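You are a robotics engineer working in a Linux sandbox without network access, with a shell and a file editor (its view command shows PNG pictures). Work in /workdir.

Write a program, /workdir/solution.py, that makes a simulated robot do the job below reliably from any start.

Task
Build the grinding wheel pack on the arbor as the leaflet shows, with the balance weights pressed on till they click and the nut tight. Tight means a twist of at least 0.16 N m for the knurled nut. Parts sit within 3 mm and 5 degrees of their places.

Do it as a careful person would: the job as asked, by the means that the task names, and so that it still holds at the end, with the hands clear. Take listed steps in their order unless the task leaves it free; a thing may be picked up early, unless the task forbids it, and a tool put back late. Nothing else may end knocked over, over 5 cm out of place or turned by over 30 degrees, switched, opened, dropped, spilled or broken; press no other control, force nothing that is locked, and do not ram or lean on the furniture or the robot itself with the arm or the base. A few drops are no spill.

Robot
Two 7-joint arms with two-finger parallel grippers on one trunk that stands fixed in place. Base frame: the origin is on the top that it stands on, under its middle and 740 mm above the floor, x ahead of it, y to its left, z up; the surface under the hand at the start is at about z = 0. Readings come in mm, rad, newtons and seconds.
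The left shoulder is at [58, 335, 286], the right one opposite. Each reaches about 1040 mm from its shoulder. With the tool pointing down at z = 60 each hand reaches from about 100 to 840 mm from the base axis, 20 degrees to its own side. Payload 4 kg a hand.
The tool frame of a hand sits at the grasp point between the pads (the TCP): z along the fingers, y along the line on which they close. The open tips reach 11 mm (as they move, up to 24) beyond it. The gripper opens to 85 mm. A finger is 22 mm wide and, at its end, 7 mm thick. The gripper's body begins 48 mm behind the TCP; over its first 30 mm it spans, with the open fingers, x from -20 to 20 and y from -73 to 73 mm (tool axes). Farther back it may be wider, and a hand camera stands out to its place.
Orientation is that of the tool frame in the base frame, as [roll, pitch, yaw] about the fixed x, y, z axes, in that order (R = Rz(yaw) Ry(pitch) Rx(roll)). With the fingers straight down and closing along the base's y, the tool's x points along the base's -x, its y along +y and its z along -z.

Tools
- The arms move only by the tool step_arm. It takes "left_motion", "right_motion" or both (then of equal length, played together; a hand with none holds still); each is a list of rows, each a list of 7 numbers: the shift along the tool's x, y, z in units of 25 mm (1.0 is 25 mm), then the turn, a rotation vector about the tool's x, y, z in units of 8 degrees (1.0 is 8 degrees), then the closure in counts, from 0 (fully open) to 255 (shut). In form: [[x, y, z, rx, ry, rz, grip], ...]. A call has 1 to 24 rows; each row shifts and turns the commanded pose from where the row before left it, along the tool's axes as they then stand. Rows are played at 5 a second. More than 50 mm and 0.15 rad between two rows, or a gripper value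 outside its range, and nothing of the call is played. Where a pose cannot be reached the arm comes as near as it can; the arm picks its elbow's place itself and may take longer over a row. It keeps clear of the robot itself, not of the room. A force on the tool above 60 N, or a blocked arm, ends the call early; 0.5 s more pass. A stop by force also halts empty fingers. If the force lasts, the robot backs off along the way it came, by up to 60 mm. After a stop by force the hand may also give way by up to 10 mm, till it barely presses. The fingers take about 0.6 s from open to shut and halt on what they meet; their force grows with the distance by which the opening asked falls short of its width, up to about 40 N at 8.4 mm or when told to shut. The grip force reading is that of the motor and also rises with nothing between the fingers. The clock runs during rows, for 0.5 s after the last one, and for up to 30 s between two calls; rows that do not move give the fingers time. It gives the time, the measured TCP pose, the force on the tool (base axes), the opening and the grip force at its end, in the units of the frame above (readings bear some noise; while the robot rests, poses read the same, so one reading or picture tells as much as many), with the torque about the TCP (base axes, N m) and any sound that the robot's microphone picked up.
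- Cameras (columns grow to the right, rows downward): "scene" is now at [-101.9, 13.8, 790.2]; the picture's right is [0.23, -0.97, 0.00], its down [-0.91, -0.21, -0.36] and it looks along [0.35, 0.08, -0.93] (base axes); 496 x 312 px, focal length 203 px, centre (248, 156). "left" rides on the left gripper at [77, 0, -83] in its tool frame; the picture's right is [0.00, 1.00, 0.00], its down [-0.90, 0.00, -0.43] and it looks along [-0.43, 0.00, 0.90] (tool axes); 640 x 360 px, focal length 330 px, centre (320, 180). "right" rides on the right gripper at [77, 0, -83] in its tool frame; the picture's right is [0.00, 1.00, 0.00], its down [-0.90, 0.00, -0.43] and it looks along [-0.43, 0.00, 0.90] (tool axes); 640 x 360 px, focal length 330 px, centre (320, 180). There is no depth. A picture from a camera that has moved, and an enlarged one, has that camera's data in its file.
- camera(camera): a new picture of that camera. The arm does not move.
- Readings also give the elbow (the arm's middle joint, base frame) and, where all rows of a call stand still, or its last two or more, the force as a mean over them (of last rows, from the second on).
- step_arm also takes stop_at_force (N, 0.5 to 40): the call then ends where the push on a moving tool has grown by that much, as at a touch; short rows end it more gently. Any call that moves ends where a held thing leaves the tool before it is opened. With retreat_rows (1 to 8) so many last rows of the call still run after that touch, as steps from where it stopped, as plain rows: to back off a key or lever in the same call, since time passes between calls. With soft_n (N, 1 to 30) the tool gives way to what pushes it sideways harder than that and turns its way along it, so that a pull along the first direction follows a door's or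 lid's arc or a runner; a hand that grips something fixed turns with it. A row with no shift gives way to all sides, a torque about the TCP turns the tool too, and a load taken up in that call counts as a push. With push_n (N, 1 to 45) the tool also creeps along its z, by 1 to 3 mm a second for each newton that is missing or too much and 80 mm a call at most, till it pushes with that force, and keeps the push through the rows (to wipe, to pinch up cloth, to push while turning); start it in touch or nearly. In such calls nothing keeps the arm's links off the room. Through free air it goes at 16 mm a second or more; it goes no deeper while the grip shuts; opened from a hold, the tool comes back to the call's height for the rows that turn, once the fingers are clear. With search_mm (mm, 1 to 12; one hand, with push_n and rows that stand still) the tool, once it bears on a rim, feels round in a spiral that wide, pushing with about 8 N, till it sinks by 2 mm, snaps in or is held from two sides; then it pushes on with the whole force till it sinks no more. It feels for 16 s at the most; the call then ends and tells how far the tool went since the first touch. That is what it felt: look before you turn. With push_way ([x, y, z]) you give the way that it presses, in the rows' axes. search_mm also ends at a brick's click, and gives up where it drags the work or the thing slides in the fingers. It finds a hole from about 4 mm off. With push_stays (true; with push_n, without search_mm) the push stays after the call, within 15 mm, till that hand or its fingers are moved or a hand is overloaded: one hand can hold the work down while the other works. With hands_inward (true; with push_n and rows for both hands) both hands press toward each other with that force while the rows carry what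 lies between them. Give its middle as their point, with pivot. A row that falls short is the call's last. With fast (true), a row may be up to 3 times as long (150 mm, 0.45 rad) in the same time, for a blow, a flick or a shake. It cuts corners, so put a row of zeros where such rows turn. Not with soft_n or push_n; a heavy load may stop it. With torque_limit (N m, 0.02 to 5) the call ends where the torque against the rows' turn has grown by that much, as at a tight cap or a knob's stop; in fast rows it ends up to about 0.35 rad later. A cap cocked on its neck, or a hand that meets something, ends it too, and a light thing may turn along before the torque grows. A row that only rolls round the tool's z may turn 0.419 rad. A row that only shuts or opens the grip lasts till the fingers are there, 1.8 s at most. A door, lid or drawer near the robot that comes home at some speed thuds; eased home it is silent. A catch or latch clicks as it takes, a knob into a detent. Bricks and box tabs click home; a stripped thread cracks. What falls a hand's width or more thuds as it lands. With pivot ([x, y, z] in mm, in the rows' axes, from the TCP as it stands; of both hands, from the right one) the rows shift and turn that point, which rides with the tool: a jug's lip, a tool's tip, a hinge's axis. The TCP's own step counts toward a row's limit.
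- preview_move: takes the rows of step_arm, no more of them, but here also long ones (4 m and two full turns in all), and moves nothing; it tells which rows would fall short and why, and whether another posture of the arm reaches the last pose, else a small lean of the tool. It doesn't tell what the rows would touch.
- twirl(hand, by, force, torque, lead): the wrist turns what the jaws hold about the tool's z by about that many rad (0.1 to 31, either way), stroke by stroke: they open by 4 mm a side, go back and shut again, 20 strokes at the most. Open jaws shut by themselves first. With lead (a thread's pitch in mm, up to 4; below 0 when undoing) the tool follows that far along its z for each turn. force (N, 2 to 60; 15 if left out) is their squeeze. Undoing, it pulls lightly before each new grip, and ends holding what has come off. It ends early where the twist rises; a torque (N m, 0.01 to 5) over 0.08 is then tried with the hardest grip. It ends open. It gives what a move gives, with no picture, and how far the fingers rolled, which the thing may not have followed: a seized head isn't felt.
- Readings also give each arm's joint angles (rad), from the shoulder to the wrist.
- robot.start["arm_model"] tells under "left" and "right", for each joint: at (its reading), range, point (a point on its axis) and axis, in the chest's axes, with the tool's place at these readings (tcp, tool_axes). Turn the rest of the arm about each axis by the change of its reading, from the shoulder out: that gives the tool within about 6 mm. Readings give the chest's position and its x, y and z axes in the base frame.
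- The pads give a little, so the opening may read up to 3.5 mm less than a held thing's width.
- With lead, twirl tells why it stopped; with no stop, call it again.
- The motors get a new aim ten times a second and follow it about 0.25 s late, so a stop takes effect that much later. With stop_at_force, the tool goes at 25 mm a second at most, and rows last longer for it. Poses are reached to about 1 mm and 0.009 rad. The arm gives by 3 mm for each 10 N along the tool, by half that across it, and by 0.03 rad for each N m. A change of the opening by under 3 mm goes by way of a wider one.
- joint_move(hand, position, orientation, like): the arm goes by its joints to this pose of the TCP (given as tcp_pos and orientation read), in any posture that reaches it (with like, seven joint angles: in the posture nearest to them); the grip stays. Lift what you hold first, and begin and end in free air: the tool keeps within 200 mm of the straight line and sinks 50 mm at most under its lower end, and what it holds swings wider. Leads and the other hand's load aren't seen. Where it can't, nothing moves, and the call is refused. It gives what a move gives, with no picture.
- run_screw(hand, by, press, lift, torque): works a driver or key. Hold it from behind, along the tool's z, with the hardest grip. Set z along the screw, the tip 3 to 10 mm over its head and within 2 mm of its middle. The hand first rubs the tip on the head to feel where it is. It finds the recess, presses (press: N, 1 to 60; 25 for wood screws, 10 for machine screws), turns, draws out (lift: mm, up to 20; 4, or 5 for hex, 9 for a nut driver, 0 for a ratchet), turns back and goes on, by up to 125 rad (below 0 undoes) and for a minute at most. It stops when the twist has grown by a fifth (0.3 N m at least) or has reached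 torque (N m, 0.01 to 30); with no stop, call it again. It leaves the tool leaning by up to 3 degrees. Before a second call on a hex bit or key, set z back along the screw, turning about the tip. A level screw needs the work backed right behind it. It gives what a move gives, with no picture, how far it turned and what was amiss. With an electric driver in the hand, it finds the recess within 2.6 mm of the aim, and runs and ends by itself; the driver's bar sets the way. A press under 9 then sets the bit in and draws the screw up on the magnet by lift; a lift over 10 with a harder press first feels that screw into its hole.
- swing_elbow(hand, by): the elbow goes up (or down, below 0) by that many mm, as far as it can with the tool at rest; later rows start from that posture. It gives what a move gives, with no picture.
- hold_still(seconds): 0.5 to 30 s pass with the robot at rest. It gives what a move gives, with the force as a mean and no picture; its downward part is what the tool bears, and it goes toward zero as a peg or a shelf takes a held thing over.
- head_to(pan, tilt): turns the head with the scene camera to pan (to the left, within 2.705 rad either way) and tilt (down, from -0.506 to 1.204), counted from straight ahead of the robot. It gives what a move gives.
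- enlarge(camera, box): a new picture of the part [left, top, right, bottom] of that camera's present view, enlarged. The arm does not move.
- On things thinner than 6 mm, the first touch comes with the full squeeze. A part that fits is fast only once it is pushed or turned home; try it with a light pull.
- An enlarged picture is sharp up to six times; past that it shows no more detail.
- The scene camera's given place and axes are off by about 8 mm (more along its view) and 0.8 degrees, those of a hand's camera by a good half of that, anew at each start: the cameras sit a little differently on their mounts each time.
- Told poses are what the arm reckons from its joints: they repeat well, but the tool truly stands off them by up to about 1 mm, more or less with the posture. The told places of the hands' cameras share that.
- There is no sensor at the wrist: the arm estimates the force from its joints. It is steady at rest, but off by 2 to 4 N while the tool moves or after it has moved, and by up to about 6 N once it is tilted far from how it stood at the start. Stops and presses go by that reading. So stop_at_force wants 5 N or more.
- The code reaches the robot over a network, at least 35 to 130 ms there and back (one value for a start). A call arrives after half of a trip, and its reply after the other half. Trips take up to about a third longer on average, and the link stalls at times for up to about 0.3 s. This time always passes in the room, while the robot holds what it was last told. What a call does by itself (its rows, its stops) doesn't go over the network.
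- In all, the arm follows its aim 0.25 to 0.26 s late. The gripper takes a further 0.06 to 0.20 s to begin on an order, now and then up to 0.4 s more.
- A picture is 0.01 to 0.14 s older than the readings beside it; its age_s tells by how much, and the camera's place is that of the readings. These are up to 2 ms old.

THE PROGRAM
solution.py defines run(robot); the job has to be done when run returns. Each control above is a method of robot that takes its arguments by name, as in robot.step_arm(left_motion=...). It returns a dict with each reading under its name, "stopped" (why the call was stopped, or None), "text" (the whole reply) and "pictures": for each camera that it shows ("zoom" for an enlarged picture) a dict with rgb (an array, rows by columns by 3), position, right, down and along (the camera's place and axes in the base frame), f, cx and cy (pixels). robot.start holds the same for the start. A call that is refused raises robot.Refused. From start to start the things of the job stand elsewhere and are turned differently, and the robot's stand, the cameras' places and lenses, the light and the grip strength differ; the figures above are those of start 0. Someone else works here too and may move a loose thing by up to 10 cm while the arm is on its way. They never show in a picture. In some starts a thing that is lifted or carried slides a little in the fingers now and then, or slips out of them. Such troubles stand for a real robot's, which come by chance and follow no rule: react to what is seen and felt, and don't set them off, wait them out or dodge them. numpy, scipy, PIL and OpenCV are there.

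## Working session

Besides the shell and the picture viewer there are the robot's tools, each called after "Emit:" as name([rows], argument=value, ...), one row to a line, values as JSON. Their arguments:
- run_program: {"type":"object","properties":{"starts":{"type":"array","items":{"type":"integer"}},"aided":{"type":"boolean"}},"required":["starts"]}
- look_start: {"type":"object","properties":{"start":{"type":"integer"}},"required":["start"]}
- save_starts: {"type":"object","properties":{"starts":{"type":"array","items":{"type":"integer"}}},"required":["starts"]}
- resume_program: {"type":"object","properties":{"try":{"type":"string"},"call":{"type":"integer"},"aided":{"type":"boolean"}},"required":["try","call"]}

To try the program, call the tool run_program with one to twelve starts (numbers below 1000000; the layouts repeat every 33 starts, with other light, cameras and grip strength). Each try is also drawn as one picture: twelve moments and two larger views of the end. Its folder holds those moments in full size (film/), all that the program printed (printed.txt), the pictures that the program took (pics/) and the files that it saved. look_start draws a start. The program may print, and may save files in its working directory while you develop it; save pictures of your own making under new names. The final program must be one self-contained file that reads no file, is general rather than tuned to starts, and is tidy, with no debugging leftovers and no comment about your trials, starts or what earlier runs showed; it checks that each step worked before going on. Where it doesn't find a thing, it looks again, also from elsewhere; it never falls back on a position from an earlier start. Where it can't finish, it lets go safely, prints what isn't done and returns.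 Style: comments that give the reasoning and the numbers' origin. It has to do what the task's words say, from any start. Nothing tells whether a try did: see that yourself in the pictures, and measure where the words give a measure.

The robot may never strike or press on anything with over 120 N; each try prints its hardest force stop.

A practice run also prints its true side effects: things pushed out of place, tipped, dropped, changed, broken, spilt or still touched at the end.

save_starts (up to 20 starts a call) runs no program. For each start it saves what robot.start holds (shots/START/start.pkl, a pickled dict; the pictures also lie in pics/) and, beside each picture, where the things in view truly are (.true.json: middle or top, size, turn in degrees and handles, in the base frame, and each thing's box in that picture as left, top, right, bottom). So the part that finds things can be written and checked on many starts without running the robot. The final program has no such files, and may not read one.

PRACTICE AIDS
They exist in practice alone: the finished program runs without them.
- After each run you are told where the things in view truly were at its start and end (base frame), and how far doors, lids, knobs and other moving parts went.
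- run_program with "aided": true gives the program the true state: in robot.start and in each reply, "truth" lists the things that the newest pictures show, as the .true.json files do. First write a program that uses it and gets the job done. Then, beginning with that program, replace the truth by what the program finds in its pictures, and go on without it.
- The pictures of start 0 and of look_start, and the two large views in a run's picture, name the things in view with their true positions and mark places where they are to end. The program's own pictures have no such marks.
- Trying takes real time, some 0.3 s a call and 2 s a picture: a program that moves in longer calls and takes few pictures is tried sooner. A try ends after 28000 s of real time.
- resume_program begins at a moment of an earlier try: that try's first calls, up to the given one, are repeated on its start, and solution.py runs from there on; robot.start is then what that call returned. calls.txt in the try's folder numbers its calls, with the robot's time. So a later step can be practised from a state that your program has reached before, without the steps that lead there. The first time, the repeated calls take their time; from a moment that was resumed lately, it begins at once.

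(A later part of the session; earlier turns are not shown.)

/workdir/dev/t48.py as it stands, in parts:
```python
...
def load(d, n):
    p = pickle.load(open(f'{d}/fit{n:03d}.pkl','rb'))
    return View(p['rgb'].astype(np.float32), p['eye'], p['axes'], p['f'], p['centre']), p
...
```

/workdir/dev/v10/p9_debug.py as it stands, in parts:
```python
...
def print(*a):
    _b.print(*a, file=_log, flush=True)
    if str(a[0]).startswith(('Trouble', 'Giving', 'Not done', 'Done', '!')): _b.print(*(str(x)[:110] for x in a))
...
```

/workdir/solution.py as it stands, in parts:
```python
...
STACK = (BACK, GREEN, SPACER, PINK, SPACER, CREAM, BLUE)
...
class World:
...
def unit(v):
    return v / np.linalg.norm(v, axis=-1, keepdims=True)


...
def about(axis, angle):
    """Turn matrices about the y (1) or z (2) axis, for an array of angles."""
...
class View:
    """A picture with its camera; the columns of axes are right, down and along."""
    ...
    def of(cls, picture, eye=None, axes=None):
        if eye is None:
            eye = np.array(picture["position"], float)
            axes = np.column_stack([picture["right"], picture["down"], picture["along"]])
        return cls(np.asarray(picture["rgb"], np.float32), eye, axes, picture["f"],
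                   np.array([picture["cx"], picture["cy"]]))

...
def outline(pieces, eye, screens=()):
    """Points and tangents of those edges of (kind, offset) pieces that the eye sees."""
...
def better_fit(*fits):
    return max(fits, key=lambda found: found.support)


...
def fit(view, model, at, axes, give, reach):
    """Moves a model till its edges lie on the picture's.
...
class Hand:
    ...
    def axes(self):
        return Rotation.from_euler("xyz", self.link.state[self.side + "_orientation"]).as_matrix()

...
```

```bash
cd /workdir; python3 - <<'E'
import json,glob,numpy as np
for s,ns in ((327,(173,176,180,183,190,193,200,203,205,207)),(331,(185,188,191,194,197,199,205,209,211,218,221,225))):
    print(s)
    for n in ns:
        f=glob.glob(f'runs/049_start{s}/pics/{n:03d}_zoom.json')[0]
        j=json.load(open(f))
        print(n,j['position'],'pitch %.1f roll %.1f'%(np.degrees(np.arcsin(j['down'][2])),np.degrees(np.arcsin(j['right'][2]))),j['f'])
E
sed -n 38,95p solution.py; sed -n 520,652p solution.py
```

```text
327
173 [158.3, -10.7, 135.8] pitch -9.3 roll 0.1 588.7
176 [158.2, -10.9, 206.2] pitch -9.3 roll 0.1 589.0
180 [545.7, -38.7, 282.2] pitch -8.2 roll 0.3 593.1
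183 [593.3, -12.8, 275.6] pitch -8.7 roll -0.5 592.8
190 [545.8, -41.6, 282.9] pitch -8.8 roll -0.6 592.8
193 [587.7, -15.7, 276.7] pitch -11.5 roll -0.3 591.3
200 [559.4, -60.5, 282.4] pitch -11.1 roll -0.8 591.4
203 [578.0, -24.5, 277.0] pitch -18.3 roll -0.7 591.7
205 [578.1, -25.8, 274.3] pitch -17.9 roll -0.5 591.7
207 [578.2, -24.8, 274.1] pitch -17.9 roll -0.5 591.8
331
185 [759.9, -62.8, 131.5] pitch 0.4 roll -0.1 546.5
188 [760.8, -63.3, 201.2] pitch 0.9 roll -0.1 545.5
191 [604.8, 8.4, 277.6] pitch 0.9 roll 0.1 545.2
194 [653.1, 34.7, 271.3] pitch 1.0 roll -0.5 545.1
197 [651.8, 34.7, 269.2] pitch 1.0 roll -0.4 545.2
199 [652.8, 36.2, 268.5] pitch 1.2 roll -0.0 545.2
205 [605.5, 7.5, 277.7] pitch 0.9 roll -0.4 542.2
209 [636.2, 26.3, 273.5] pitch -7.4 roll -0.0 533.0
211 [636.5, 26.9, 272.4] pitch -7.4 roll 0.0 533.4
218 [602.5, -14.2, 280.0] pitch -7.5 roll 0.1 533.2
221 [622.6, 16.5, 275.9] pitch -15.4 roll -0.3 528.4
225 [620.5, 16.6, 272.6] pitch -16.1 roll -0.0 528.4

# ---------------------------------------------------------------------------------------
# The things of the job.  Sizes are measured in enlarged hand camera pictures.
# ---------------------------------------------------------------------------------------

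@dataclass(frozen=True)
class Kind:
    """A turned shape; z counts from its foot."""
    name: str
    radius: float
    height: float
    edges: tuple        # (radius, z) of the circles that show as edges
    solids: tuple       # (inner radius, outer radius, z from, z to), to tell what hides what
    grip_z: float = 1.5     # the fingertips end this far above the foot
    support: float = 0.35   # the least share of its edges that a fit has to find
    two_way: bool = True    # both ends look alike
    pins: bool = False

    def __repr__(self):
        return self.name


def ring(name, radius, height, bore=8.25, mouth=9.05, label=(), **more):
    """A ring whose bore widens to the mouth and whose rims are chamfered by 0.45 mm."""
    face = [(radius - 0.45, 0.0), (radius, 0.55), (mouth, 0.0), (bore, 0.8)] + [(r, 0.0) for r in label]
    return Kind(name, radius, height, tuple(face + [(r, height - z) for r, z in face]),
                ((bore, radius, 0.0, height),), **more)


BACK = ring("back flange", 22.0, 9.0)
SPACER = ring("spacer ring", 18.0, 9.0)
GREEN = ring("green wheel", 29.15, 13.0, mouth=9.35, label=[20.15])
PINK = replace(GREEN, name="pink wheel")
CREAM = replace(GREEN, name="cream wheel", support=0.25)    # bright light washes out its label and chamfers
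BLUE = ring("balance flange", 29.05, 10.0, two_way=False, pins=True)
WEIGHT = ring("balance weight", 6.0, 14.0, bore=2.7, mouth=3.45, grip_z=3.0)
NUT = Kind("knurled nut", 16.0, 30.0,
           ((15.5, 30.0), (15.85, 29.25), (7.15, 30.0), (6.3, 29.0), (15.85, 16.3), (15.4, 15.6),
            (12.45, 15.6), (12.45, 0.5), (11.95, 0.0), (7.15, 0.0), (6.3, 1.0)),
           ((6.3, 12.45, 0.0, 15.6), (6.3, 15.85, 15.6, 30.0)), grip_z=17.0, two_way=False)

# Steps 2 to 8 of the leaflet, from the bottom up; step 9 is the weights, step 10 the nut.
STACK = (BACK, GREEN, SPACER, PINK, SPACER, CREAM, BLUE)

PLATE = (90.0, 110.0, 12.0)             # the arbor's base; x points to its lettered long side
COLLAR_Z, TIP_Z = 42.0, 132.0           # the shoulder that bears the pack, and the thread's end
ARBOR = Kind("arbor", 26.0, TIP_Z,
             ((5.0, TIP_Z), (8.0, 115.7), (13.7, COLLAR_Z), (14.0, 32.0), (26.0, 25.0), (26.0, 12.0)),
             ((0.0, 26.0, 12.0, 26.0), (0.0, 14.0, 28.0, COLLAR_Z),
              (0.0, 8.0, COLLAR_Z, 115.7), (0.0, 5.6, 115.7, TIP_Z - 1.0)))
SCREW = Kind("plate screw", 4.3, 2.0, ((4.3, 1.0),), ((0.0, 4.3, 0.0, 1.5),))
SCREWS = np.array([(x, y, PLATE[2]) for x in (-34, 34) for y in (-44, 44)])
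PIN = Kind("pin", 2.5, 8.0, ((1.7, 8.0), (2.5, 7.2)), ((0.0, 2.5, 0.0, 8.0),))
PIN_CIRCLE = 23.0                       # the three pins stand 120 degrees apart on this radius
LEAFLET = (420.0, 193.0, 265.0)         # width, depth and height of the tent-shaped card
SURE, UNSURE = 2.0, 12.0                # how far a place may be off after a close look, and from the head



    def ring(self, middle, inner, outer):
        """Log colours on a ring, in 24 directions at 3 radii."""
        spots = middle + level(HEADINGS)[:, None] * np.linspace(inner, outer, 3)[:, None]
        return self.read(self.log, spots).reshape(-1, 3)


def outline(pieces, eye, screens=()):
    """Points and tangents of those edges of (kind, offset) pieces that the eye sees."""
    points, tangents = [], []
    for kind, offset in pieces:
        for radius, z in kind.edges:
            angles = np.linspace(0, 2 * np.pi, int(np.clip(4 * radius, 24, 72)), endpoint=False)
            points.append(offset + radius * level(angles) + z * UP)
            tangents.append(level(angles + np.pi / 2))
        x, y, _ = eye - offset
        for (_, radius, low, high), side in product(kind.solids, (-1, 1)):
            if np.hypot(x, y) > radius + 15:
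                heights = np.arange(low + 1.5, high - 0.5, 1.5)[:, None]
                grazed = level(np.arctan2(y, x) + side * np.arccos(radius / np.hypot(x, y)))
                points.append(offset + radius * grazed + heights * UP)
                tangents.append(np.ones_like(heights) * UP)
    points, tangents = np.vstack(points), np.vstack(tangents)
    rays = eye - points
    flat, rise = rays[:, :2], np.where(abs(rays[:, 2]) < 1e-6, 1e-6, rays[:, 2])
    hidden, skin = np.zeros(len(points), bool), 0.2     # the skin keeps a solid from hiding its own rim
    for kind, offset in [*pieces, *screens]:
        start = points - offset
        nearest = -(start[:, :2] * flat).sum(1) / (flat * flat).sum(1).clip(1e-6)
        for inner, outer, low, high in kind.solids:
            # The stretch of each ray that lies at the solid's height, and its radii there.
            enter, leave = np.sort((np.array([[low + skin], [high - skin]]) - start[:, 2]) / rise, 0).clip(0, 1)
            radii = [np.linalg.norm(start[:, :2] + flat * t[:, None], axis=1)
                     for t in (nearest.clip(enter, leave), enter, leave)]
            hidden |= (leave > enter) & (radii[0] < outer - skin) & (np.maximum(*radii[1:]) > inner + skin)
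    return points[~hidden], tangents[~hidden]


@dataclass
class Fit:
    at: np.ndarray
    axes: np.ndarray
    support: float      # share of the model's edges that the picture shows within a pixel
    length: float = 0.0     # of the model's edges in view, in no set unit

    @property
    def score(self):
        """Compares different models; the fewer edges one has, the more easily it fits by chance."""
        return self.support * self.length ** 0.25


def better_fit(*fits):
    return max(fits, key=lambda found: found.support)


def best_shift(log, pixels, normals, shares, reach, shrink):
    """The pixel shift that lays most model edges on like edges of the shrunken picture."""
    # Shrinking steepens the rims of shadows; the higher knee keeps them from passing for outlines.
    field = edge_field(cv2.resize(log, None, fx=1 / shrink, fy=1 / shrink, interpolation=cv2.INTER_AREA), 0.07)
    n, (height, width) = int(reach / shrink) + 1, field.shape[1:]
    column, row = np.minimum(pixels // shrink, (width - 1, height - 1)).astype(int).T
    doubled, score = 2 * np.arctan2(normals[:, 1], normals[:, 0]), 0
    for plane, weights in zip(field, (np.cos(doubled), np.sin(doubled))):
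        template = np.zeros(plane.shape, np.float32)
        np.add.at(template, (row, column), weights * shares)
        score = score + cv2.matchTemplate(np.pad(plane, n), template, cv2.TM_CCORR)
    return (np.array(np.unravel_index(score.argmax(), score.shape))[::-1] - n) * float(shrink)


def edge_offsets(log, pixels, normals, expected, width):
    """How far along its normal each model edge has an edge of the picture, and how surely."""
    steps = np.arange(-3 * width - 3, 3 * width + 3.1, 0.25)
    offsets = expected[:, None] + steps
    spots = pixels[:, None] + offsets[..., None] * normals[:, None]
    along = (normals[:, ::-1] * (1, -1))[:, None]
    profile = sum(lookup(log, spots + k * along) for k in (-2, -1, 0, 1, 2)) / 5
    slope = np.linalg.norm(ndimage.gaussian_filter1d(profile, 3.0, axis=1, order=1), axis=2) * 4
    crest = (slope > np.roll(slope, 1, 1)) & (slope >= np.roll(slope, -1, 1))
    # A step of 3.5 % a pixel, a few times the grain, counts half, and less the farther off it lies.
    weight = crest * slope ** 2 / (slope ** 2 + 0.035 ** 2) * np.exp(-0.5 * (steps / width) ** 2)
    total = weight.sum(1) + 1e-9
    return (weight * offsets).sum(1) / total, total / (total + 0.15)


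def fit(view, model, at, axes, give, reach):
    """Moves a model till its edges lie on the picture's.

    model(eye) gives edge points and tangents in the model's own frame; give is how far
    it may well be shifted and turned along its axes, reach how far to search across.
    """
    log, give, change = log_colour(view.rgb, 30), np.array(give, float), np.zeros(6)
    per_mm = view.f / np.linalg.norm(at + axes @ model((view.eye - at) @ axes)[0].mean(0) - view.eye)

    def pose(change):
        return at + axes @ (change * give)[:3], axes @ turn((change * give)[3:])

    def draw(change, points):
        origin, rot = pose(change)
        return view.project(origin + points @ rot.T)

    # Coarse to fine, from pixels of some 0.4 mm, about a chamfer's width, down to the picture's own.
    shrink = max(1, round(0.4 * per_mm))
    for stage, width in enumerate((2.0 * shrink, 1.5 * shrink, shrink, 0.7 * shrink + 0.3, 1.0, 0.8, 0.8)):
        origin, rot = pose(change)
        points, tangents = model((view.eye - origin) @ rot)
        inside = view.margin(draw(change, points)) > 3
        if inside.sum() < 20:
            return Fit(at, axes, 0.0)
        points, tangents = points[inside], tangents[inside]
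        pixels = draw(change, points)
        normals = unit(draw(change, points + 0.01 * tangents) - pixels)[:, ::-1] * (1, -1)
        slopes = np.stack([((draw(change + 1e-3 * e, points) - pixels) * normals).sum(1) / 1e-3
                           for e in np.eye(6)], 1)
        # Circles seen edge-on crowd into a line; points within 1.2 mm of each other share one vote.
        shares = 1 / cKDTree(pixels).query_ball_point(pixels, 1.2 * per_mm, return_length=True)
        expected = np.zeros(len(points))
        if stage == 0:
            expected = normals @ best_shift(log, pixels, normals, shares, reach * per_mm, shrink)
        offsets, sure = edge_offsets(log, pixels, normals, expected, width)
        # Neighbouring points share their errors, so each counts as if twice as unsure.
        weighted = slopes.T * sure / (2 * width) ** 2
        change = change + np.linalg.solve(weighted @ slopes + np.eye(6), weighted @ offsets - change)
    return Fit(*pose(change), np.average((sure > 0.6) & (abs(offsets) < 1.0), weights=shares), shares.sum())


# ---------------------------------------------------------------------------------------
# Finding things
# ---------------------------------------------------------------------------------------

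CAMERA_EYE = np.array([77.0, 0.0, -84.0])       # the hand camera's usual place on the tool
CAMERA_AXES = about(1, -25.45 * DEG) @ about(2, 90 * DEG)
```

```bash
cd /workdir; sed -n 1205,1338p solution.py; sed -n 1701,1784p solution.py
```

```text
    @property
    def parked(self):
        return np.linalg.norm(self.tcp - self.arm.forward(self.home)[2]) < 20

    def act(self, tool, **arguments):
        start, reply = self.tcp, self.link(tool, **arguments)
        # The pads give by up to 3.5 mm; a smaller opening than that means empty fingers.
        if self.load and self.gap < self.load.gap - 5:
            kind, self.load = self.load.thing.kind, None
            raise Slipped(kind, (start + self.tcp) / 2 * (1, 1, 0))
        return reply

    def rows(self, rows, **options):
        rows = [[*(float(v) for v in row), self.counts] for row in rows]
        return self.act("step_arm", **{self.side + "_motion": rows}, **options)

    def rest(self, count=3, **options):
        return self.rows(np.zeros((count, 6)), **options)

    def move(self, tcp, axes=None, step=20.0, **options):
        """Goes in a straight line, step mm to a row; tells whether it met something."""
        start, shift = self.axes, tcp - self.tcp
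        spin = np.zeros(3) if axes is None else Rotation.from_matrix(start.T @ axes).as_rotvec()
        n = int(max(np.linalg.norm(shift) / step, np.linalg.norm(spin) / 0.1)) + 1
        # A row counts in units of 25 mm and 8 degrees, and a call takes 24 of them.
        rows = [[*(shift / n @ start @ turn(spin * i / n) / 25), *(spin / n / (8 * DEG))] for i in range(n)]
        for i in range(0, n, 24):
            if self.rows(rows[i:i + 24], **options)["stopped"]:
                return True
        return False

    def go(self, tcp, axes=None, step=20.0):
        """A move through free air, which has to arrive; the arm does so to about 1 mm."""
        met = self.move(tcp, axes, step)
        if not met and np.linalg.norm(self.tcp - tcp) > 2.5:
            met = self.move(tcp, axes, step)    # after a press the rows start from an aim that lay off
        if met or np.linalg.norm(self.tcp - tcp) > 5:
            self.refused.append((tcp, self.axes if axes is None else axes))
            raise Trouble(f"the {self.side} hand did not get where it was sent")

    def open_to(self, gap):
        self.counts = int(np.clip(round(255 * (1 - gap / 85)), 0, 255))
        self.rest(1)

    def twirl(self, by, torque, **options):
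        """Turns what stands between the fingers; tells whether the twist rose to that torque."""
        reply = self.act("twirl", hand=self.side, by=float(by), torque=torque, **options)
        self.counts = int(255 * (1 - self.gap / 85))
        return "torque" in str(reply["stopped"])

    def travel(self, room, goal):
        balls = self.load.balls() if self.load else finger_balls(self.gap)
        path = route(room, self.joints, goal, balls)
        if path is None:
            # Either end may be at fault: the next attempt shuns this goal and starts with more room.
            self.refused.append(self.arm.forward(goal)[2:])
            places = self.tcp + 30 * np.vstack([UP, UP + level(HEADINGS)])
            self.move(places[room.hand_clearance(places, self.axes, balls).argmax()])
            raise Trouble(f"the {self.side} arm has no free way")
        self.follow(path)

    def follow(self, path):
        for via in path:
            for joints in legs(self.arm, self.joints, via):
                self.swing(joints)

    def swing(self, joints, halvings=3):
        """One joint move.  Near a straight wrist the robot finds its way only over short ones."""
        _, _, tcp, axes = self.arm.forward(joints)
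        try:
            reply = self.act("joint_move", hand=self.side, position=tcp.tolist(), like=joints.tolist(),
                             orientation=Rotation.from_matrix(axes).as_euler("xyz").tolist())
        except Declined:
            if halvings == 0:
                self.refused.append((tcp, axes))
                raise
            self.swing((self.joints + joints) / 2, halvings - 1)
            self.swing(joints, halvings - 1)
            return
        if reply["stopped"]:
            raise Trouble(f"the {self.side} arm was stopped: {reply['stopped']}")

    @property
    def camera_pose(self):
        """From the TCP and the measured mount: the told place is off by several mm."""
        return self.tcp + self.axes @ self.mount.at, self.axes @ self.mount.axes

    def view(self, points=None, border=6.0):
        """A picture, enlarged round the points with a border of so many mm if they are given."""
        eye, axes = self.camera_pose
        if points is None:
            return View.of(self.link.picture(self.side), eye, axes)
        wide = View.of(self.lens, eye, axes)
        points = points.reshape(-1, 3)
        pixels = wide.project(points)
        extra = border * wide.f / np.linalg.norm(points - eye, axis=1).min()
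        picture = self.link.enlarged(self.side, wide, pixels.min(0) - extra, pixels.max(0) + extra)
        return View.of(picture, eye, axes)

    def view_of(self, thing, reach):
        """A picture of all the space that a part may fill, however it lies."""
        size = np.hypot(thing.kind.radius, thing.kind.height / 2)
        return self.view(thing.middle + size * np.vstack([level(HEADINGS), UP, -UP]), reach + 2)

    def sees(self, points):
        """Which of the points the fingers leave in the camera's view."""
        balls = finger_balls(self.gap)
        middles = self.tcp + balls[:, None, :3] @ self.axes.T
        return (rod_distance(middles, self.camera_pose[0], points) > balls[:, 3:]).all(0)

    def measure(self, pieces, at, axes, give, reach, screens=(), past_fingers=False, spins=(0.0,)):
        """Fits pieces that are expected at this pose, or spun about its z, in a picture enlarged round them."""
        def model(eye):
            points, tangents = outline(pieces, eye, screens)
            seen = self.sees(at + points @ axes.T) if past_fingers else slice(None)
            return points[seen], tangents[seen]

        starts, edges = axes @ about(2, spins), outline(pieces, (self.camera_pose[0] - at) @ axes, screens)[0]
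        view = self.view(at + edges @ np.swapaxes(starts, 1, 2), reach + 2)
        found = better_fit(*(fit(view, model, at, start, give, reach) for start in starts))
        if reach > 8:   # a long search treats the shape as flat, so a short one from its result follows
            found = better_fit(found, fit(view, model, found.at * (1, 1, 0) + at * UP, axes, give, 4.0))
        return found


# ---------------------------------------------------------------------------------------
# The job
# ---------------------------------------------------------------------------------------

PITCH = 1.75    # of an M12 thread
TIGHT = 0.16    # N m, from the task
PATIENCE = 2400.0   # s; four times what the job takes when nothing goes wrong


    def pick(self, hand, load, heading):
        """From the view of the part to holding it well up."""
        world, thing = self.world, load.thing
        tcp, axes, _ = load.picks(heading)
        way, tilt = self.way_up(thing, axes), 0.03 if thing.lean else 0.002
        hand.tried.append((tcp, axes))
        hand.go(tcp + (thing.top - thing.floor + 14) * way, axes)
        for _ in range(3):
            blocked = hand.move(tcp, axes, stop_at_force=8) and hand.tcp[2] > tcp[2] + 2
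            # A last look, as the part may be moved while the hand is on its way.
            view = hand.view_of(thing, 6)
            now, found = fit_thing(view, thing, [6, 6, thing.kind.radius / 30, tilt, tilt, 0.05], 6)
            if found.support < 0.65:    # in a flat view it tells that the hand's height may be a good 1 mm off
                now, found = max((now, found), fit_thing(view, thing, [6, 6, 1.5, tilt, tilt, 0.05], 6),
                                 key=lambda entry: entry[1].support)
            if found.support < thing.kind.support or blocked:
                hand.move(hand.tcp + 40 * way)
                raise Trouble(f"the {thing.kind.name} is not between the fingers")
            thing.at, thing.axes = now.at - now.floor * (now.floor < 3) * UP, now.axes
            tcp, axes, _ = load.picks(heading)
            if np.linalg.norm((tcp - hand.tcp)[:2]) < 2.0:
                break
        hand.open_to(load.gap - 9)      # 8.4 mm short of the width gives the full grip
        if abs(hand.gap - load.gap + 1) > 2.8:      # the pads give by up to 3.5 mm
            raise Trouble(f"the fingers did not close on the {thing.kind.name}")
        hand.load = load
        load.at = (thing.at - hand.tcp) @ hand.axes
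        thing.spin = thing.spin_in(hand.axes @ load.axes)
        world.loose.remove(thing)
        # Up till it is well over its neighbours or, if it was on the pack, over the thread's end.
        hand.go(hand.tcp + (70 if thing.floor < COLLAR_Z - 5 else TIP_Z + 35 - thing.floor) * way)
        if load.rest is None:
            self.measure_load(hand)

    def let_go(self, hand, height):
        """Opens the fingers and lifts their tips to that height."""
        load, foot = hand.load, hand.foot
        hand.load = None
        hand.open_to(load.opening)
        hand.go(hand.tcp + (height - foot[2]) * UP)

    def set_down(self, hand, seat=None):
        """Lays the held part on a free place, if it may be one from where it can go on to the seat."""
        load = hand.load
        good = (rest for rest in islice(self.rests(hand), 60)
                if seat is None or any(choice.cost < 25 for choice in self.choices(settle(rest[0]), seat)))
        place, joints = next(chain(good, self.rests(hand)), (None, None))
        if place is None:
            raise GiveUp(f"there is no place to set the {load.thing.kind.name} down")
        self.travel(hand, joints)
        if abs(load.axes[1, 2]) < 0.5:      # unless the pads hold it by its ends and so hide it
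            with suppress(Trouble):     # the grasp as it was made is then the best guess
                self.measure_load(hand)
        hand.go(*load.poses(place.at + 25 * UP, place.axes))
        hand.move(hand.tcp - 35 * UP, step=2.5, stop_at_force=7)
        place.at[:2] = hand.foot[:2]
        self.world.loose.append(settle(place))
        self.let_go(hand, place.at[2] + 70)

    def fetch(self, seat):
        """Gets a part for the seat into a hand that can seat it."""
        inspected = None
        for _ in range(16):
            holder = next((hand for hand in self.hands if hand.load), None)
            if holder and holder.load.rest is None:
                return holder
            if holder:
                self.set_down(holder, seat)
                continue
            things = self.find(seat.kind)
            choice = self.choose(things, seat)
            if choice is None:
                self.review(things)
                continue
            hand, load = choice.hand, choice.load
            if choice.ready and load.thing is inspected:
                self.pick(hand, load, choice.heading)
            else:
                if abs(choice.joints - hand.joints).max() > 0.02:
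                    self.travel(hand, choice.joints)
                hand.open_to(load.opening)
                inspected = self.inspect(hand, load.thing)
        raise Trouble(f"the {seat.kind.name} could not be picked up")
```

```bash
cd /workdir; sed -n 446,480p solution.py; cat > dev/tilt_probe.py <<'E'
import sys,json,glob,numpy as np,time
sys.path.insert(0,'/workdir')
import importlib.util
spec=importlib.util.spec_from_file_location('S','/workdir/dev/final_candidate_2.py'); S=importlib.util.module_from_spec(spec); sys.modules['S']=S; spec.loader.exec_module(S)
from PIL import Image
def load(d,n):
    j=json.load(open(f'{d}/pics/{n:03d}_zoom.json')); j['rgb']=np.array(Image.open(f'{d}/pics/{n:03d}_zoom.png').convert('RGB'))
    for k in ('position','right','down','along'): j[k]=np.array(j[k],float)
    return j
def probe(d,n,kind):
    j=load(d,n); v=S.View.of(j)
    h,w=j['rgb'].shape[:2]
    ray=S.unit(j['along']*j['f']+j['right']*(w/2-j['cx'])+j['down']*(h/2-j['cy']))
    # frame: y along picture right (closing line), z toward the camera's nominal up at zero camera pitch
    y=j['right']; z=-j['along']; x=np.cross(y,z); A=np.stack([x,y,z],1)
    model=lambda eye:S.outline([(kind,np.zeros(3))],eye)
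    out=[]
    for t in range(-24,25,4):
        ax=A@S.about(1,t*S.DEG)
        best=None
        for dist in (112,116,120,124):
            mid=j['position']+ray*dist
            f=S.fit(v,model,mid-ax[:,2]*6.5,ax,[3,1,2,.01,.08,S.STILL],7)
            if best is None or f.support>best.support: best=f
        r=A.T@best.axes[:,2]
        out.append('%5.1f/%.2f'%(np.degrees(np.arctan2(r[0],r[2])),best.support))
    print(n,'cam %.1f'%np.degrees(np.arcsin(j['down'][2])),' '.join(out))
if __name__=='__main__':
  for s,ns in ((327,(173,176,180,183,190,193,200,203,205,207)),(331,(185,188,191,194,197,199,205,209,211,218,221,225))):
    print(s)
    for n in ns: probe(f'runs/049_start{s}',n,S.CREAM)
E
time python3 dev/tilt_probe.py
```

```text
@dataclass
class View:
    """A picture with its camera; the columns of axes are right, down and along."""
    rgb: np.ndarray
    eye: np.ndarray
    axes: np.ndarray
    f: float
    centre: np.ndarray

    @classmethod
    def of(cls, picture, eye=None, axes=None):
        if eye is None:
            eye = np.array(picture["position"], float)
            axes = np.column_stack([picture["right"], picture["down"], picture["along"]])
        return cls(np.asarray(picture["rgb"], np.float32), eye, axes, picture["f"],
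                   np.array([picture["cx"], picture["cy"]]))

    @property
    def size(self):
        return np.array(self.rgb.shape[1::-1])

    def project(self, points):
        seen = (points - self.eye) @ self.axes
        return self.centre + self.f * seen[..., :2] / np.maximum(seen[..., 2:], 1.0)

    def margin(self, pixels):
        """How far pixel places lie inside the picture's border."""
        return np.minimum(pixels, self.size - pixels).min(-1)

    def slide(self, points, z):
        """Where the lines of sight through the points meet height z."""
        return self.eye + (points - self.eye) * (z - self.eye[2]) / (points[..., 2:] - self.eye[2])

327
173 cam -9.3 -25.2/0.23 -21.2/0.24 -17.2/0.19 -10.8/0.19  -9.9/0.17  -1.7/0.20   1.1/0.22   5.7/0.26   8.5/0.22  13.5/0.23  15.9/0.25  17.9/0.22  23.4/0.19
176 cam -9.3 -26.9/0.22 -26.0/0.19 -18.8/0.19 -10.6/0.19  -9.9/0.17  -5.0/0.19   3.4/0.25   3.8/0.23   7.6/0.27  11.6/0.19  15.1/0.15  18.7/0.24  23.8/0.22
180 cam -8.2 -21.7/0.30 -21.5/0.19 -16.9/0.21 -12.9/0.22 -11.7/0.20  -3.9/0.23   0.3/0.23   4.5/0.24   8.3/0.21  14.8/0.23  18.3/0.24  22.2/0.23  24.5/0.25
183 cam -8.7 -24.4/0.28 -19.9/0.27 -14.9/0.25 -10.2/0.25  -6.3/0.21  -3.7/0.23  -3.4/0.25   3.7/0.24   9.6/0.25  11.8/0.24  14.6/0.27  19.1/0.24  24.2/0.26
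190 cam -8.8 -23.3/0.27 -21.5/0.19 -17.1/0.24 -13.9/0.26  -5.5/0.25  -3.9/0.23  -1.4/0.24   4.1/0.25   9.4/0.23  13.1/0.23  16.4/0.25  19.3/0.22  24.5/0.25
193 cam -11.5 -23.1/0.28 -20.8/0.28 -16.4/0.26 -11.3/0.22  -9.1/0.21  -5.6/0.24  -0.1/0.26   3.6/0.26   8.5/0.27   9.8/0.27  13.5/0.25  19.2/0.21  23.2/0.25
200 cam -11.1 -27.5/0.26 -15.6/0.22 -13.4/0.21 -10.0/0.21  -5.5/0.24  -4.0/0.23   0.7/0.24   4.1/0.25   8.9/0.20  13.5/0.19  16.0/0.24  20.6/0.23  22.1/0.27
203 cam -18.3 -26.0/0.30 -24.9/0.25 -16.1/0.23 -14.6/0.26  -6.6/0.25  -5.3/0.25  -2.6/0.25   3.9/0.27   6.4/0.23  10.0/0.20  16.1/0.21  21.0/0.23  23.0/0.20
205 cam -17.9 -24.7/0.27 -24.5/0.24 -13.9/0.24 -12.5/0.23  -9.5/0.24  -2.6/0.26   0.6/0.27   3.5/0.25   6.4/0.23  11.5/0.23  15.6/0.23  21.4/0.24  23.3/0.22
207 cam -17.9 -23.6/0.26 -22.0/0.25 -13.9/0.24 -12.5/0.23  -8.3/0.24  -4.8/0.26  -0.4/0.28   3.8/0.23   6.8/0.21  11.8/0.21  15.4/0.25  20.9/0.25  23.8/0.21
331
185 cam 0.4 -19.1/0.42  -7.3/0.41  -0.9/0.63   0.5/0.82   0.6/0.82   0.6/0.82   0.7/0.82   0.7/0.82   0.8/0.82   0.9/0.82   2.4/0.65   9.4/0.35  21.2/0.27
188 cam 0.9 -16.4/0.43 -13.5/0.39  -0.5/0.62   0.7/0.73   0.9/0.74   1.0/0.74   1.0/0.74   1.1/0.74   1.1/0.74   1.2/0.74   1.2/0.75   4.8/0.44  17.1/0.29
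191 cam 0.9 -15.9/0.40  -2.1/0.55  -0.9/0.64   0.7/0.77   0.9/0.77   0.9/0.78   1.0/0.78   1.1/0.78   1.1/0.77   1.2/0.77   1.2/0.77   8.1/0.44  16.9/0.29
194 cam 1.0 -17.5/0.42  -3.7/0.48  -1.3/0.58   0.6/0.71   0.9/0.73   1.1/0.74   1.2/0.73   1.3/0.74   1.5/0.73   3.2/0.58   8.8/0.34  12.4/0.38  20.2/0.31
197 cam 1.0 -17.8/0.41  -4.9/0.45  -1.2/0.59   0.6/0.74   0.9/0.74   1.0/0.75   1.1/0.75   1.2/0.76   1.6/0.75   2.4/0.68   7.9/0.39  11.4/0.31  15.3/0.31
199 cam 1.2 -17.6/0.41 -17.3/0.41  -1.5/0.58   0.3/0.68   0.9/0.70   1.1/0.72   1.2/0.72   1.3/0.71   1.5/0.72   3.1/0.56   3.9/0.51  11.9/0.39  18.0/0.34
205 cam 0.9  -8.8/0.71  -8.4/0.73  -8.3/0.73  -8.1/0.73  -8.0/0.75  -7.9/0.74  -7.8/0.75  -7.6/0.73  -6.8/0.73  -1.4/0.51   0.7/0.43  11.3/0.29  18.0/0.24
209 cam -7.4  -9.0/0.63  -7.8/0.70  -7.6/0.69  -7.4/0.71  -7.2/0.70  -7.2/0.71  -6.8/0.71  -6.5/0.71  -5.9/0.70   7.4/0.34   6.1/0.41  13.1/0.35  17.7/0.30
211 cam -7.4  -9.1/0.65  -7.9/0.69  -7.8/0.69  -7.7/0.70  -7.6/0.71  -7.4/0.70  -7.2/0.71  -6.7/0.71  -4.9/0.64   6.3/0.34   6.8/0.41  12.6/0.37  19.0/0.28
218 cam -7.5 -15.7/0.73 -15.7/0.72 -15.6/0.73 -15.4/0.72 -15.4/0.72 -15.3/0.73 -15.0/0.76 -14.2/0.72  -8.2/0.48  -1.8/0.38   7.6/0.37  10.6/0.31  18.5/0.23
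221 cam -15.4 -16.4/0.64 -16.3/0.62 -16.2/0.62 -16.1/0.60 -15.9/0.59 -15.3/0.62 -14.5/0.64  -8.1/0.46  -2.1/0.43  -0.7/0.34   1.6/0.42   9.9/0.24  14.0/0.27
225 cam -16.1 -15.9/0.64 -15.6/0.63 -15.5/0.63 -15.3/0.63 -15.1/0.63 -14.5/0.67 -14.6/0.68  -7.3/0.44  -1.5/0.42  -0.9/0.44   3.5/0.39  10.8/0.31  19.8/0.22
real	0m43.077s
user	0m40.957s
sys	0m2.267s
```

```bash
cd /workdir; sed -n 140,194p solution.py; cat > dev/tilt_probe2.py <<'E'
import sys; sys.path.insert(0,'/workdir/dev')
from tilt_probe import *
np.set_printoptions(precision=2,suppress=True)
def wheel(d,n,kind):
    j=load(d,n); v=S.View.of(j)
    h,w=j['rgb'].shape[:2]
    ray=S.unit(j['along']*j['f']+j['right']*(w/2-j['cx'])+j['down']*(h/2-j['cy']))
    y=j['right']; z=-j['along']; x=np.cross(y,z); A=np.stack([x,y,z],1)
    model=lambda eye:S.outline([(kind,np.zeros(3))],eye)
    fits=[]
    for t in (-16,-8,0):
        ax=A@S.about(1,t*S.DEG)
        for dist in (120,125,130,135,140):
            mid=j['position']+ray*dist
            fits.append(S.fit(v,model,mid-ax[:,2]*6.5,ax,[3,1,2,.01,.08,S.STILL],7))
    f=S.better_fit(*fits)
    f=S.fit(v,model,f.at,f.axes,[3,3,3,.05,.08,S.STILL],2)
    r=A.T@f.axes[:,2]
    print('  wheel',n,'foot',f.at,'normal deg',np.degrees(f.axes[:2,2]),'in cam %.1f %.1f'%(np.degrees(r[0]),np.degrees(r[1])),'sup %.2f'%f.support,'dist %.1f'%np.linalg.norm(f.at-j['position']))
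    return f
def pack(d,n,arb):
    j=load(d,n); v=S.View.of(j)
    W=S.World(); W.arbor=np.array([*arb,0.]); W.built=list(S.STACK[:5]); W.front=FRONT
    pieces=W.pack()
    model=lambda eye:S.outline(pieces,eye)
    f=S.fit(v,model,W.arbor,np.eye(3),[6,6,4,.01,.01,.03],8)
    f=S.fit(v,model,f.at,f.axes,[6,6,4,.01,.01,.03],2)
    print('pack',n,'at',f.at,'tip',f.at+f.axes[:,2]*120,'lean',np.degrees(f.axes[:2,2]),'sup %.2f'%f.support)
for s,arb,FRONT,seq in ((327,(580,-20),np.pi,((None,(173,176)),(181,(180,183)),(191,(190,193)),(201,(200,203,205,207)))),(331,(620,20),np.pi,((None,(185,188)),(192,(191,194,197,199)),(206,(205,209,211)),(219,(218,221,225))))):
    d=f'runs/049_start{s}'; print(s)
    for p,ns in seq:
        if p: pack(d,p,arb)
        for n in ns: wheel(d,n,S.CREAM)
E
time python3 dev/tilt_probe2.py
```

```text
class World:
    arbor: np.ndarray = None            # foot of the arbor's axis
    doubt: float = 30.0                 # how far that may be off
    front: float = 0.0                  # heading of the plate's lettered long side
    leaflet: tuple = None               # x, y and the heading from its face to its back
    loose: list = field(default_factory=list)
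    built: list = field(default_factory=list)   # discs on the arbor, from the bottom up
    pin_angle: float = None             # heading of pin 0, once the balance flange is on
    weights: int = 0                    # how many pins bear their weight
    nut_z: float = None                 # height of the nut's foot, once it is on the thread
    tight: bool = False

    @property
    def stack_top(self):
        return COLLAR_Z + sum(kind.height for kind in self.built)

    def leaflet_distance(self, points):
        """The card's face leans back by 30 degrees; all behind it counts as card."""
        x, y, heading = self.leaflet
        width, depth, height = LEAFLET
        behind, beside, z = np.moveaxis((points - (x, y, 0)) @ about(2, heading), -1, 0)
        face = z * np.sin(30 * DEG) - (behind + depth / 2) * np.cos(30 * DEG)
        return np.hypot((abs(beside) - width / 2).clip(0), np.maximum(face, z - height).clip(0))

    def hulls(self):
        """Point sets that enclose all that is known to stand on the table."""
        width, depth, height = LEAFLET
        tent = [(x * depth / 2, y * width / 2, height * (x == 0)) for x in (-1, 0, 1) for y in (-1, 1)]
        plate = np.array(list(product((-0.5, 0.5), (-0.5, 0.5), (0, 1)))) * PLATE
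        return [(*self.leaflet[:2], 0) + tent @ about(2, self.leaflet[2]).T,
                self.arbor + plate @ about(2, self.front).T, self.arbor + rims(self.pack()[:1] + self.pack()[5:]),
                *(thing.hull for thing in self.loose)]

    def missing(self, kind):
        """How many parts of a kind are neither on the arbor nor known to lie about."""
        wanted = STACK[len(self.built):] + (WEIGHT,) * (3 - self.weights) + (NUT,) * (self.nut_z is None)
        return wanted.count(kind) - sum(thing.kind is kind for thing in self.loose)

    def pin(self, number):
        """The foot of a pin, from the arbor's foot."""
        return PIN_CIRCLE * level(self.pin_angle + THIRDS[number]) + self.stack_top * UP

    def pack(self):
        """The arbor and what is on it, as (kind, offset from the arbor's foot) pieces."""
        feet = COLLAR_Z + np.cumsum([0] + [kind.height for kind in self.built])
        pieces = [(ARBOR, np.zeros(3))] + [(SCREW, about(2, self.front) @ screw) for screw in SCREWS]
        pieces += [(kind, z * UP) for kind, z in zip(self.built, feet)]
        if BLUE in self.built:
            pieces += [(WEIGHT if n < self.weights else PIN, self.pin(n)) for n in range(3)]
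        return pieces if self.nut_z is None else pieces + [(NUT, self.nut_z * UP)]


# ---------------------------------------------------------------------------------------
# Geometry
# ---------------------------------------------------------------------------------------
327
  wheel 173 foot [167.72  -2.83  -7.2 ] normal deg [0.53 0.66] in cam -8.7 0.8 sup 0.79 dist 143.5
  wheel 176 foot [167.45  -2.33  62.99] normal deg [1.11 0.35] in cam -8.2 0.5 sup 0.85 dist 143.8
pack 181 at [588.68 -28.16  -4.09] tip [586.5  -25.   115.85] lean [-1.04  1.51] sup 0.44
  wheel 180 foot [540.01 -52.83 139.03] normal deg [-0.4  1.4] in cam -8.5 -1.1 sup 0.84 dist 144.0
  wheel 183 foot [587.54 -24.34 132.23] normal deg [0.02 0.16] in cam -8.8 -0.6 sup 0.84 dist 143.9
pack 191 at [588.58 -27.19  -6.12] tip [587.03 -24.67 113.84] lean [-0.74  1.2 ] sup 0.51
  wheel 190 foot [539.64 -53.38 140.  ] normal deg [2.09 1.7 ] in cam -11.4 -1.0 sup 0.86 dist 143.5
  wheel 193 foot [587.79 -24.54 133.43] normal deg [-0.52  0.42] in cam -11.2 -0.9 sup 0.85 dist 143.5
pack 201 at [591.28 -20.88  -6.99] tip [589.45 -19.92 112.99] lean [-0.87  0.46] sup 0.56
  wheel 200 foot [561.82 -69.5  139.54] normal deg [3.31 6.05] in cam -17.7 -0.9 sup 0.85 dist 143.2
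  wheel 203 foot [589.56 -17.77 134.38] normal deg [-0.06 -0.29] in cam -17.8 -0.6 sup 0.84 dist 143.2
  wheel 205 foot [589.71 -20.42 131.56] normal deg [-0.11  0.24] in cam -17.7 -0.7 sup 0.84 dist 143.3
  wheel 207 foot [589.7  -19.35 131.36] normal deg [0.02 0.11] in cam -17.7 -0.5 sup 0.85 dist 143.3
331
  wheel 185 foot [730.19 -73.5    4.76] normal deg [-0.25 -0.01] in cam 0.7 -0.1 sup 0.82 dist 130.6
  wheel 188 foot [730.02 -74.18  73.78] normal deg [-0.04 -0.14] in cam 1.0 -0.0 sup 0.74 dist 131.5
pack 192 at [626.7   16.28   5.42] tip [625.07  16.85 125.4 ] lean [-0.78  0.27] sup 0.72
  wheel 191 foot [578.14 -10.31 150.32] normal deg [-0.23  0.28] in cam 1.0 -0.3 sup 0.78 dist 131.4
  wheel 194 foot [625.73  16.7  144.09] normal deg [ 0.03 -0.26] in cam 1.1 -0.2 sup 0.75 dist 131.4
  wheel 197 foot [624.55  16.67 141.91] normal deg [-0.08 -0.03] in cam 1.1 -0.5 sup 0.76 dist 131.4
  wheel 199 foot [625.43  17.35 141.51] normal deg [-0.09  0.37] in cam 1.1 -0.4 sup 0.71 dist 131.3
pack 206 at [626.13  15.94   4.68] tip [624.58  16.37 124.67] lean [-0.74  0.2 ] sup 0.76
  wheel 205 foot [577.21 -10.96 151.12] normal deg [8.13 3.91] in cam -8.1 0.3 sup 0.74 dist 131.0
  wheel 209 foot [624.71  16.36 143.39] normal deg [ 0.04 -0.28] in cam -7.3 0.2 sup 0.71 dist 131.0
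  wheel 211 foot [624.98  16.84 142.23] normal deg [0.23 0.05] in cam -7.6 0.1 sup 0.71 dist 131.1
pack 219 at [627.29  17.74   5.06] tip [625.33  18.   125.04] lean [-0.94  0.12] sup 0.63
  wheel 218 foot [597.27 -29.66 150.38] normal deg [3.48 7.3 ] in cam -15.4 -0.5 sup 0.73 dist 130.6
  wheel 221 foot [625.59  17.01 145.5 ] normal deg [0.42 0.58] in cam -15.9 -0.2 sup 0.61 dist 130.4
  wheel 225 foot [624.76  18.3  142.15] normal deg [-0.56 -0.42] in cam -15.3 -0.3 sup 0.62 dist 130.5
real	0m15.303s
user	0m14.952s
sys	0m0.516s
```

```bash
cd /workdir; cmp solution.py dev/final_candidate_2.py && for d in runs/047_* runs/048_* runs/049_*; do cmp -s solution.py $d/solution.py || echo differs $d; done; echo "Done lines: $(grep -l '^Done' runs/04[789]_*/printed.txt | wc -l)"; grep -h Trouble runs/04[789]_*/printed.txt | sed -E 's/the (back flange|green wheel|pink wheel|cream wheel|spacer ring|balance flange|balance weight|knurled nut)/X/' | sort | uniq -c; echo "tries with slips: $(grep -l slipped runs/04[789]_*/printed.txt | wc -l)"; echo "tries with short stops: $(grep -l 'stopped short' runs/04[789]_*/printed.txt | wc -l)"; grep -nE "open\(|np\.load|imread|imwrite|pickle|truth|\.save|start [0-9]|debug|TODO" solution.py; sed -n 1,30p solution.py
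```

```text
Done lines: 33
      1 Trouble: X did not click.
      8 Trouble: X is not between the fingers.
     12 Trouble: X slipped out of the fingers.
      5 Trouble: X stopped short of its place.
tries with slips: 10
tries with short stops: 3
"""Builds the grinding wheel pack on the arbor as its leaflet shows.

Both arms are parked and the head camera maps the table.  Each part is then fetched by
the arm and grasp that a clearance model likes best, measured in the fingers, lined up
with its place in the same picture, lowered by touch and checked.  A step that fails
raises Trouble; the hands then back off, the map is renewed and the step is taken again.

Lengths are in mm, angles in rad, forces in N; places are in the base frame unless
a name says "tool".
"""
from collections import Counter
from contextlib import suppress
from dataclasses import dataclass, field, replace
from functools import partial
from itertools import chain, islice, product

import cv2
import numpy as np
from scipy import ndimage
from scipy.spatial import cKDTree
from scipy.spatial.transform import Rotation

UP = np.array([0.0, 0.0, 1.0])
DEG = np.pi / 180
HEADINGS = np.arange(24) * 15 * DEG
THIRDS = np.arange(3) * 120 * DEG
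STILL = 1e-6    # the give of a freedom that a fit is not to use
SIDES = ("left", "right")
```

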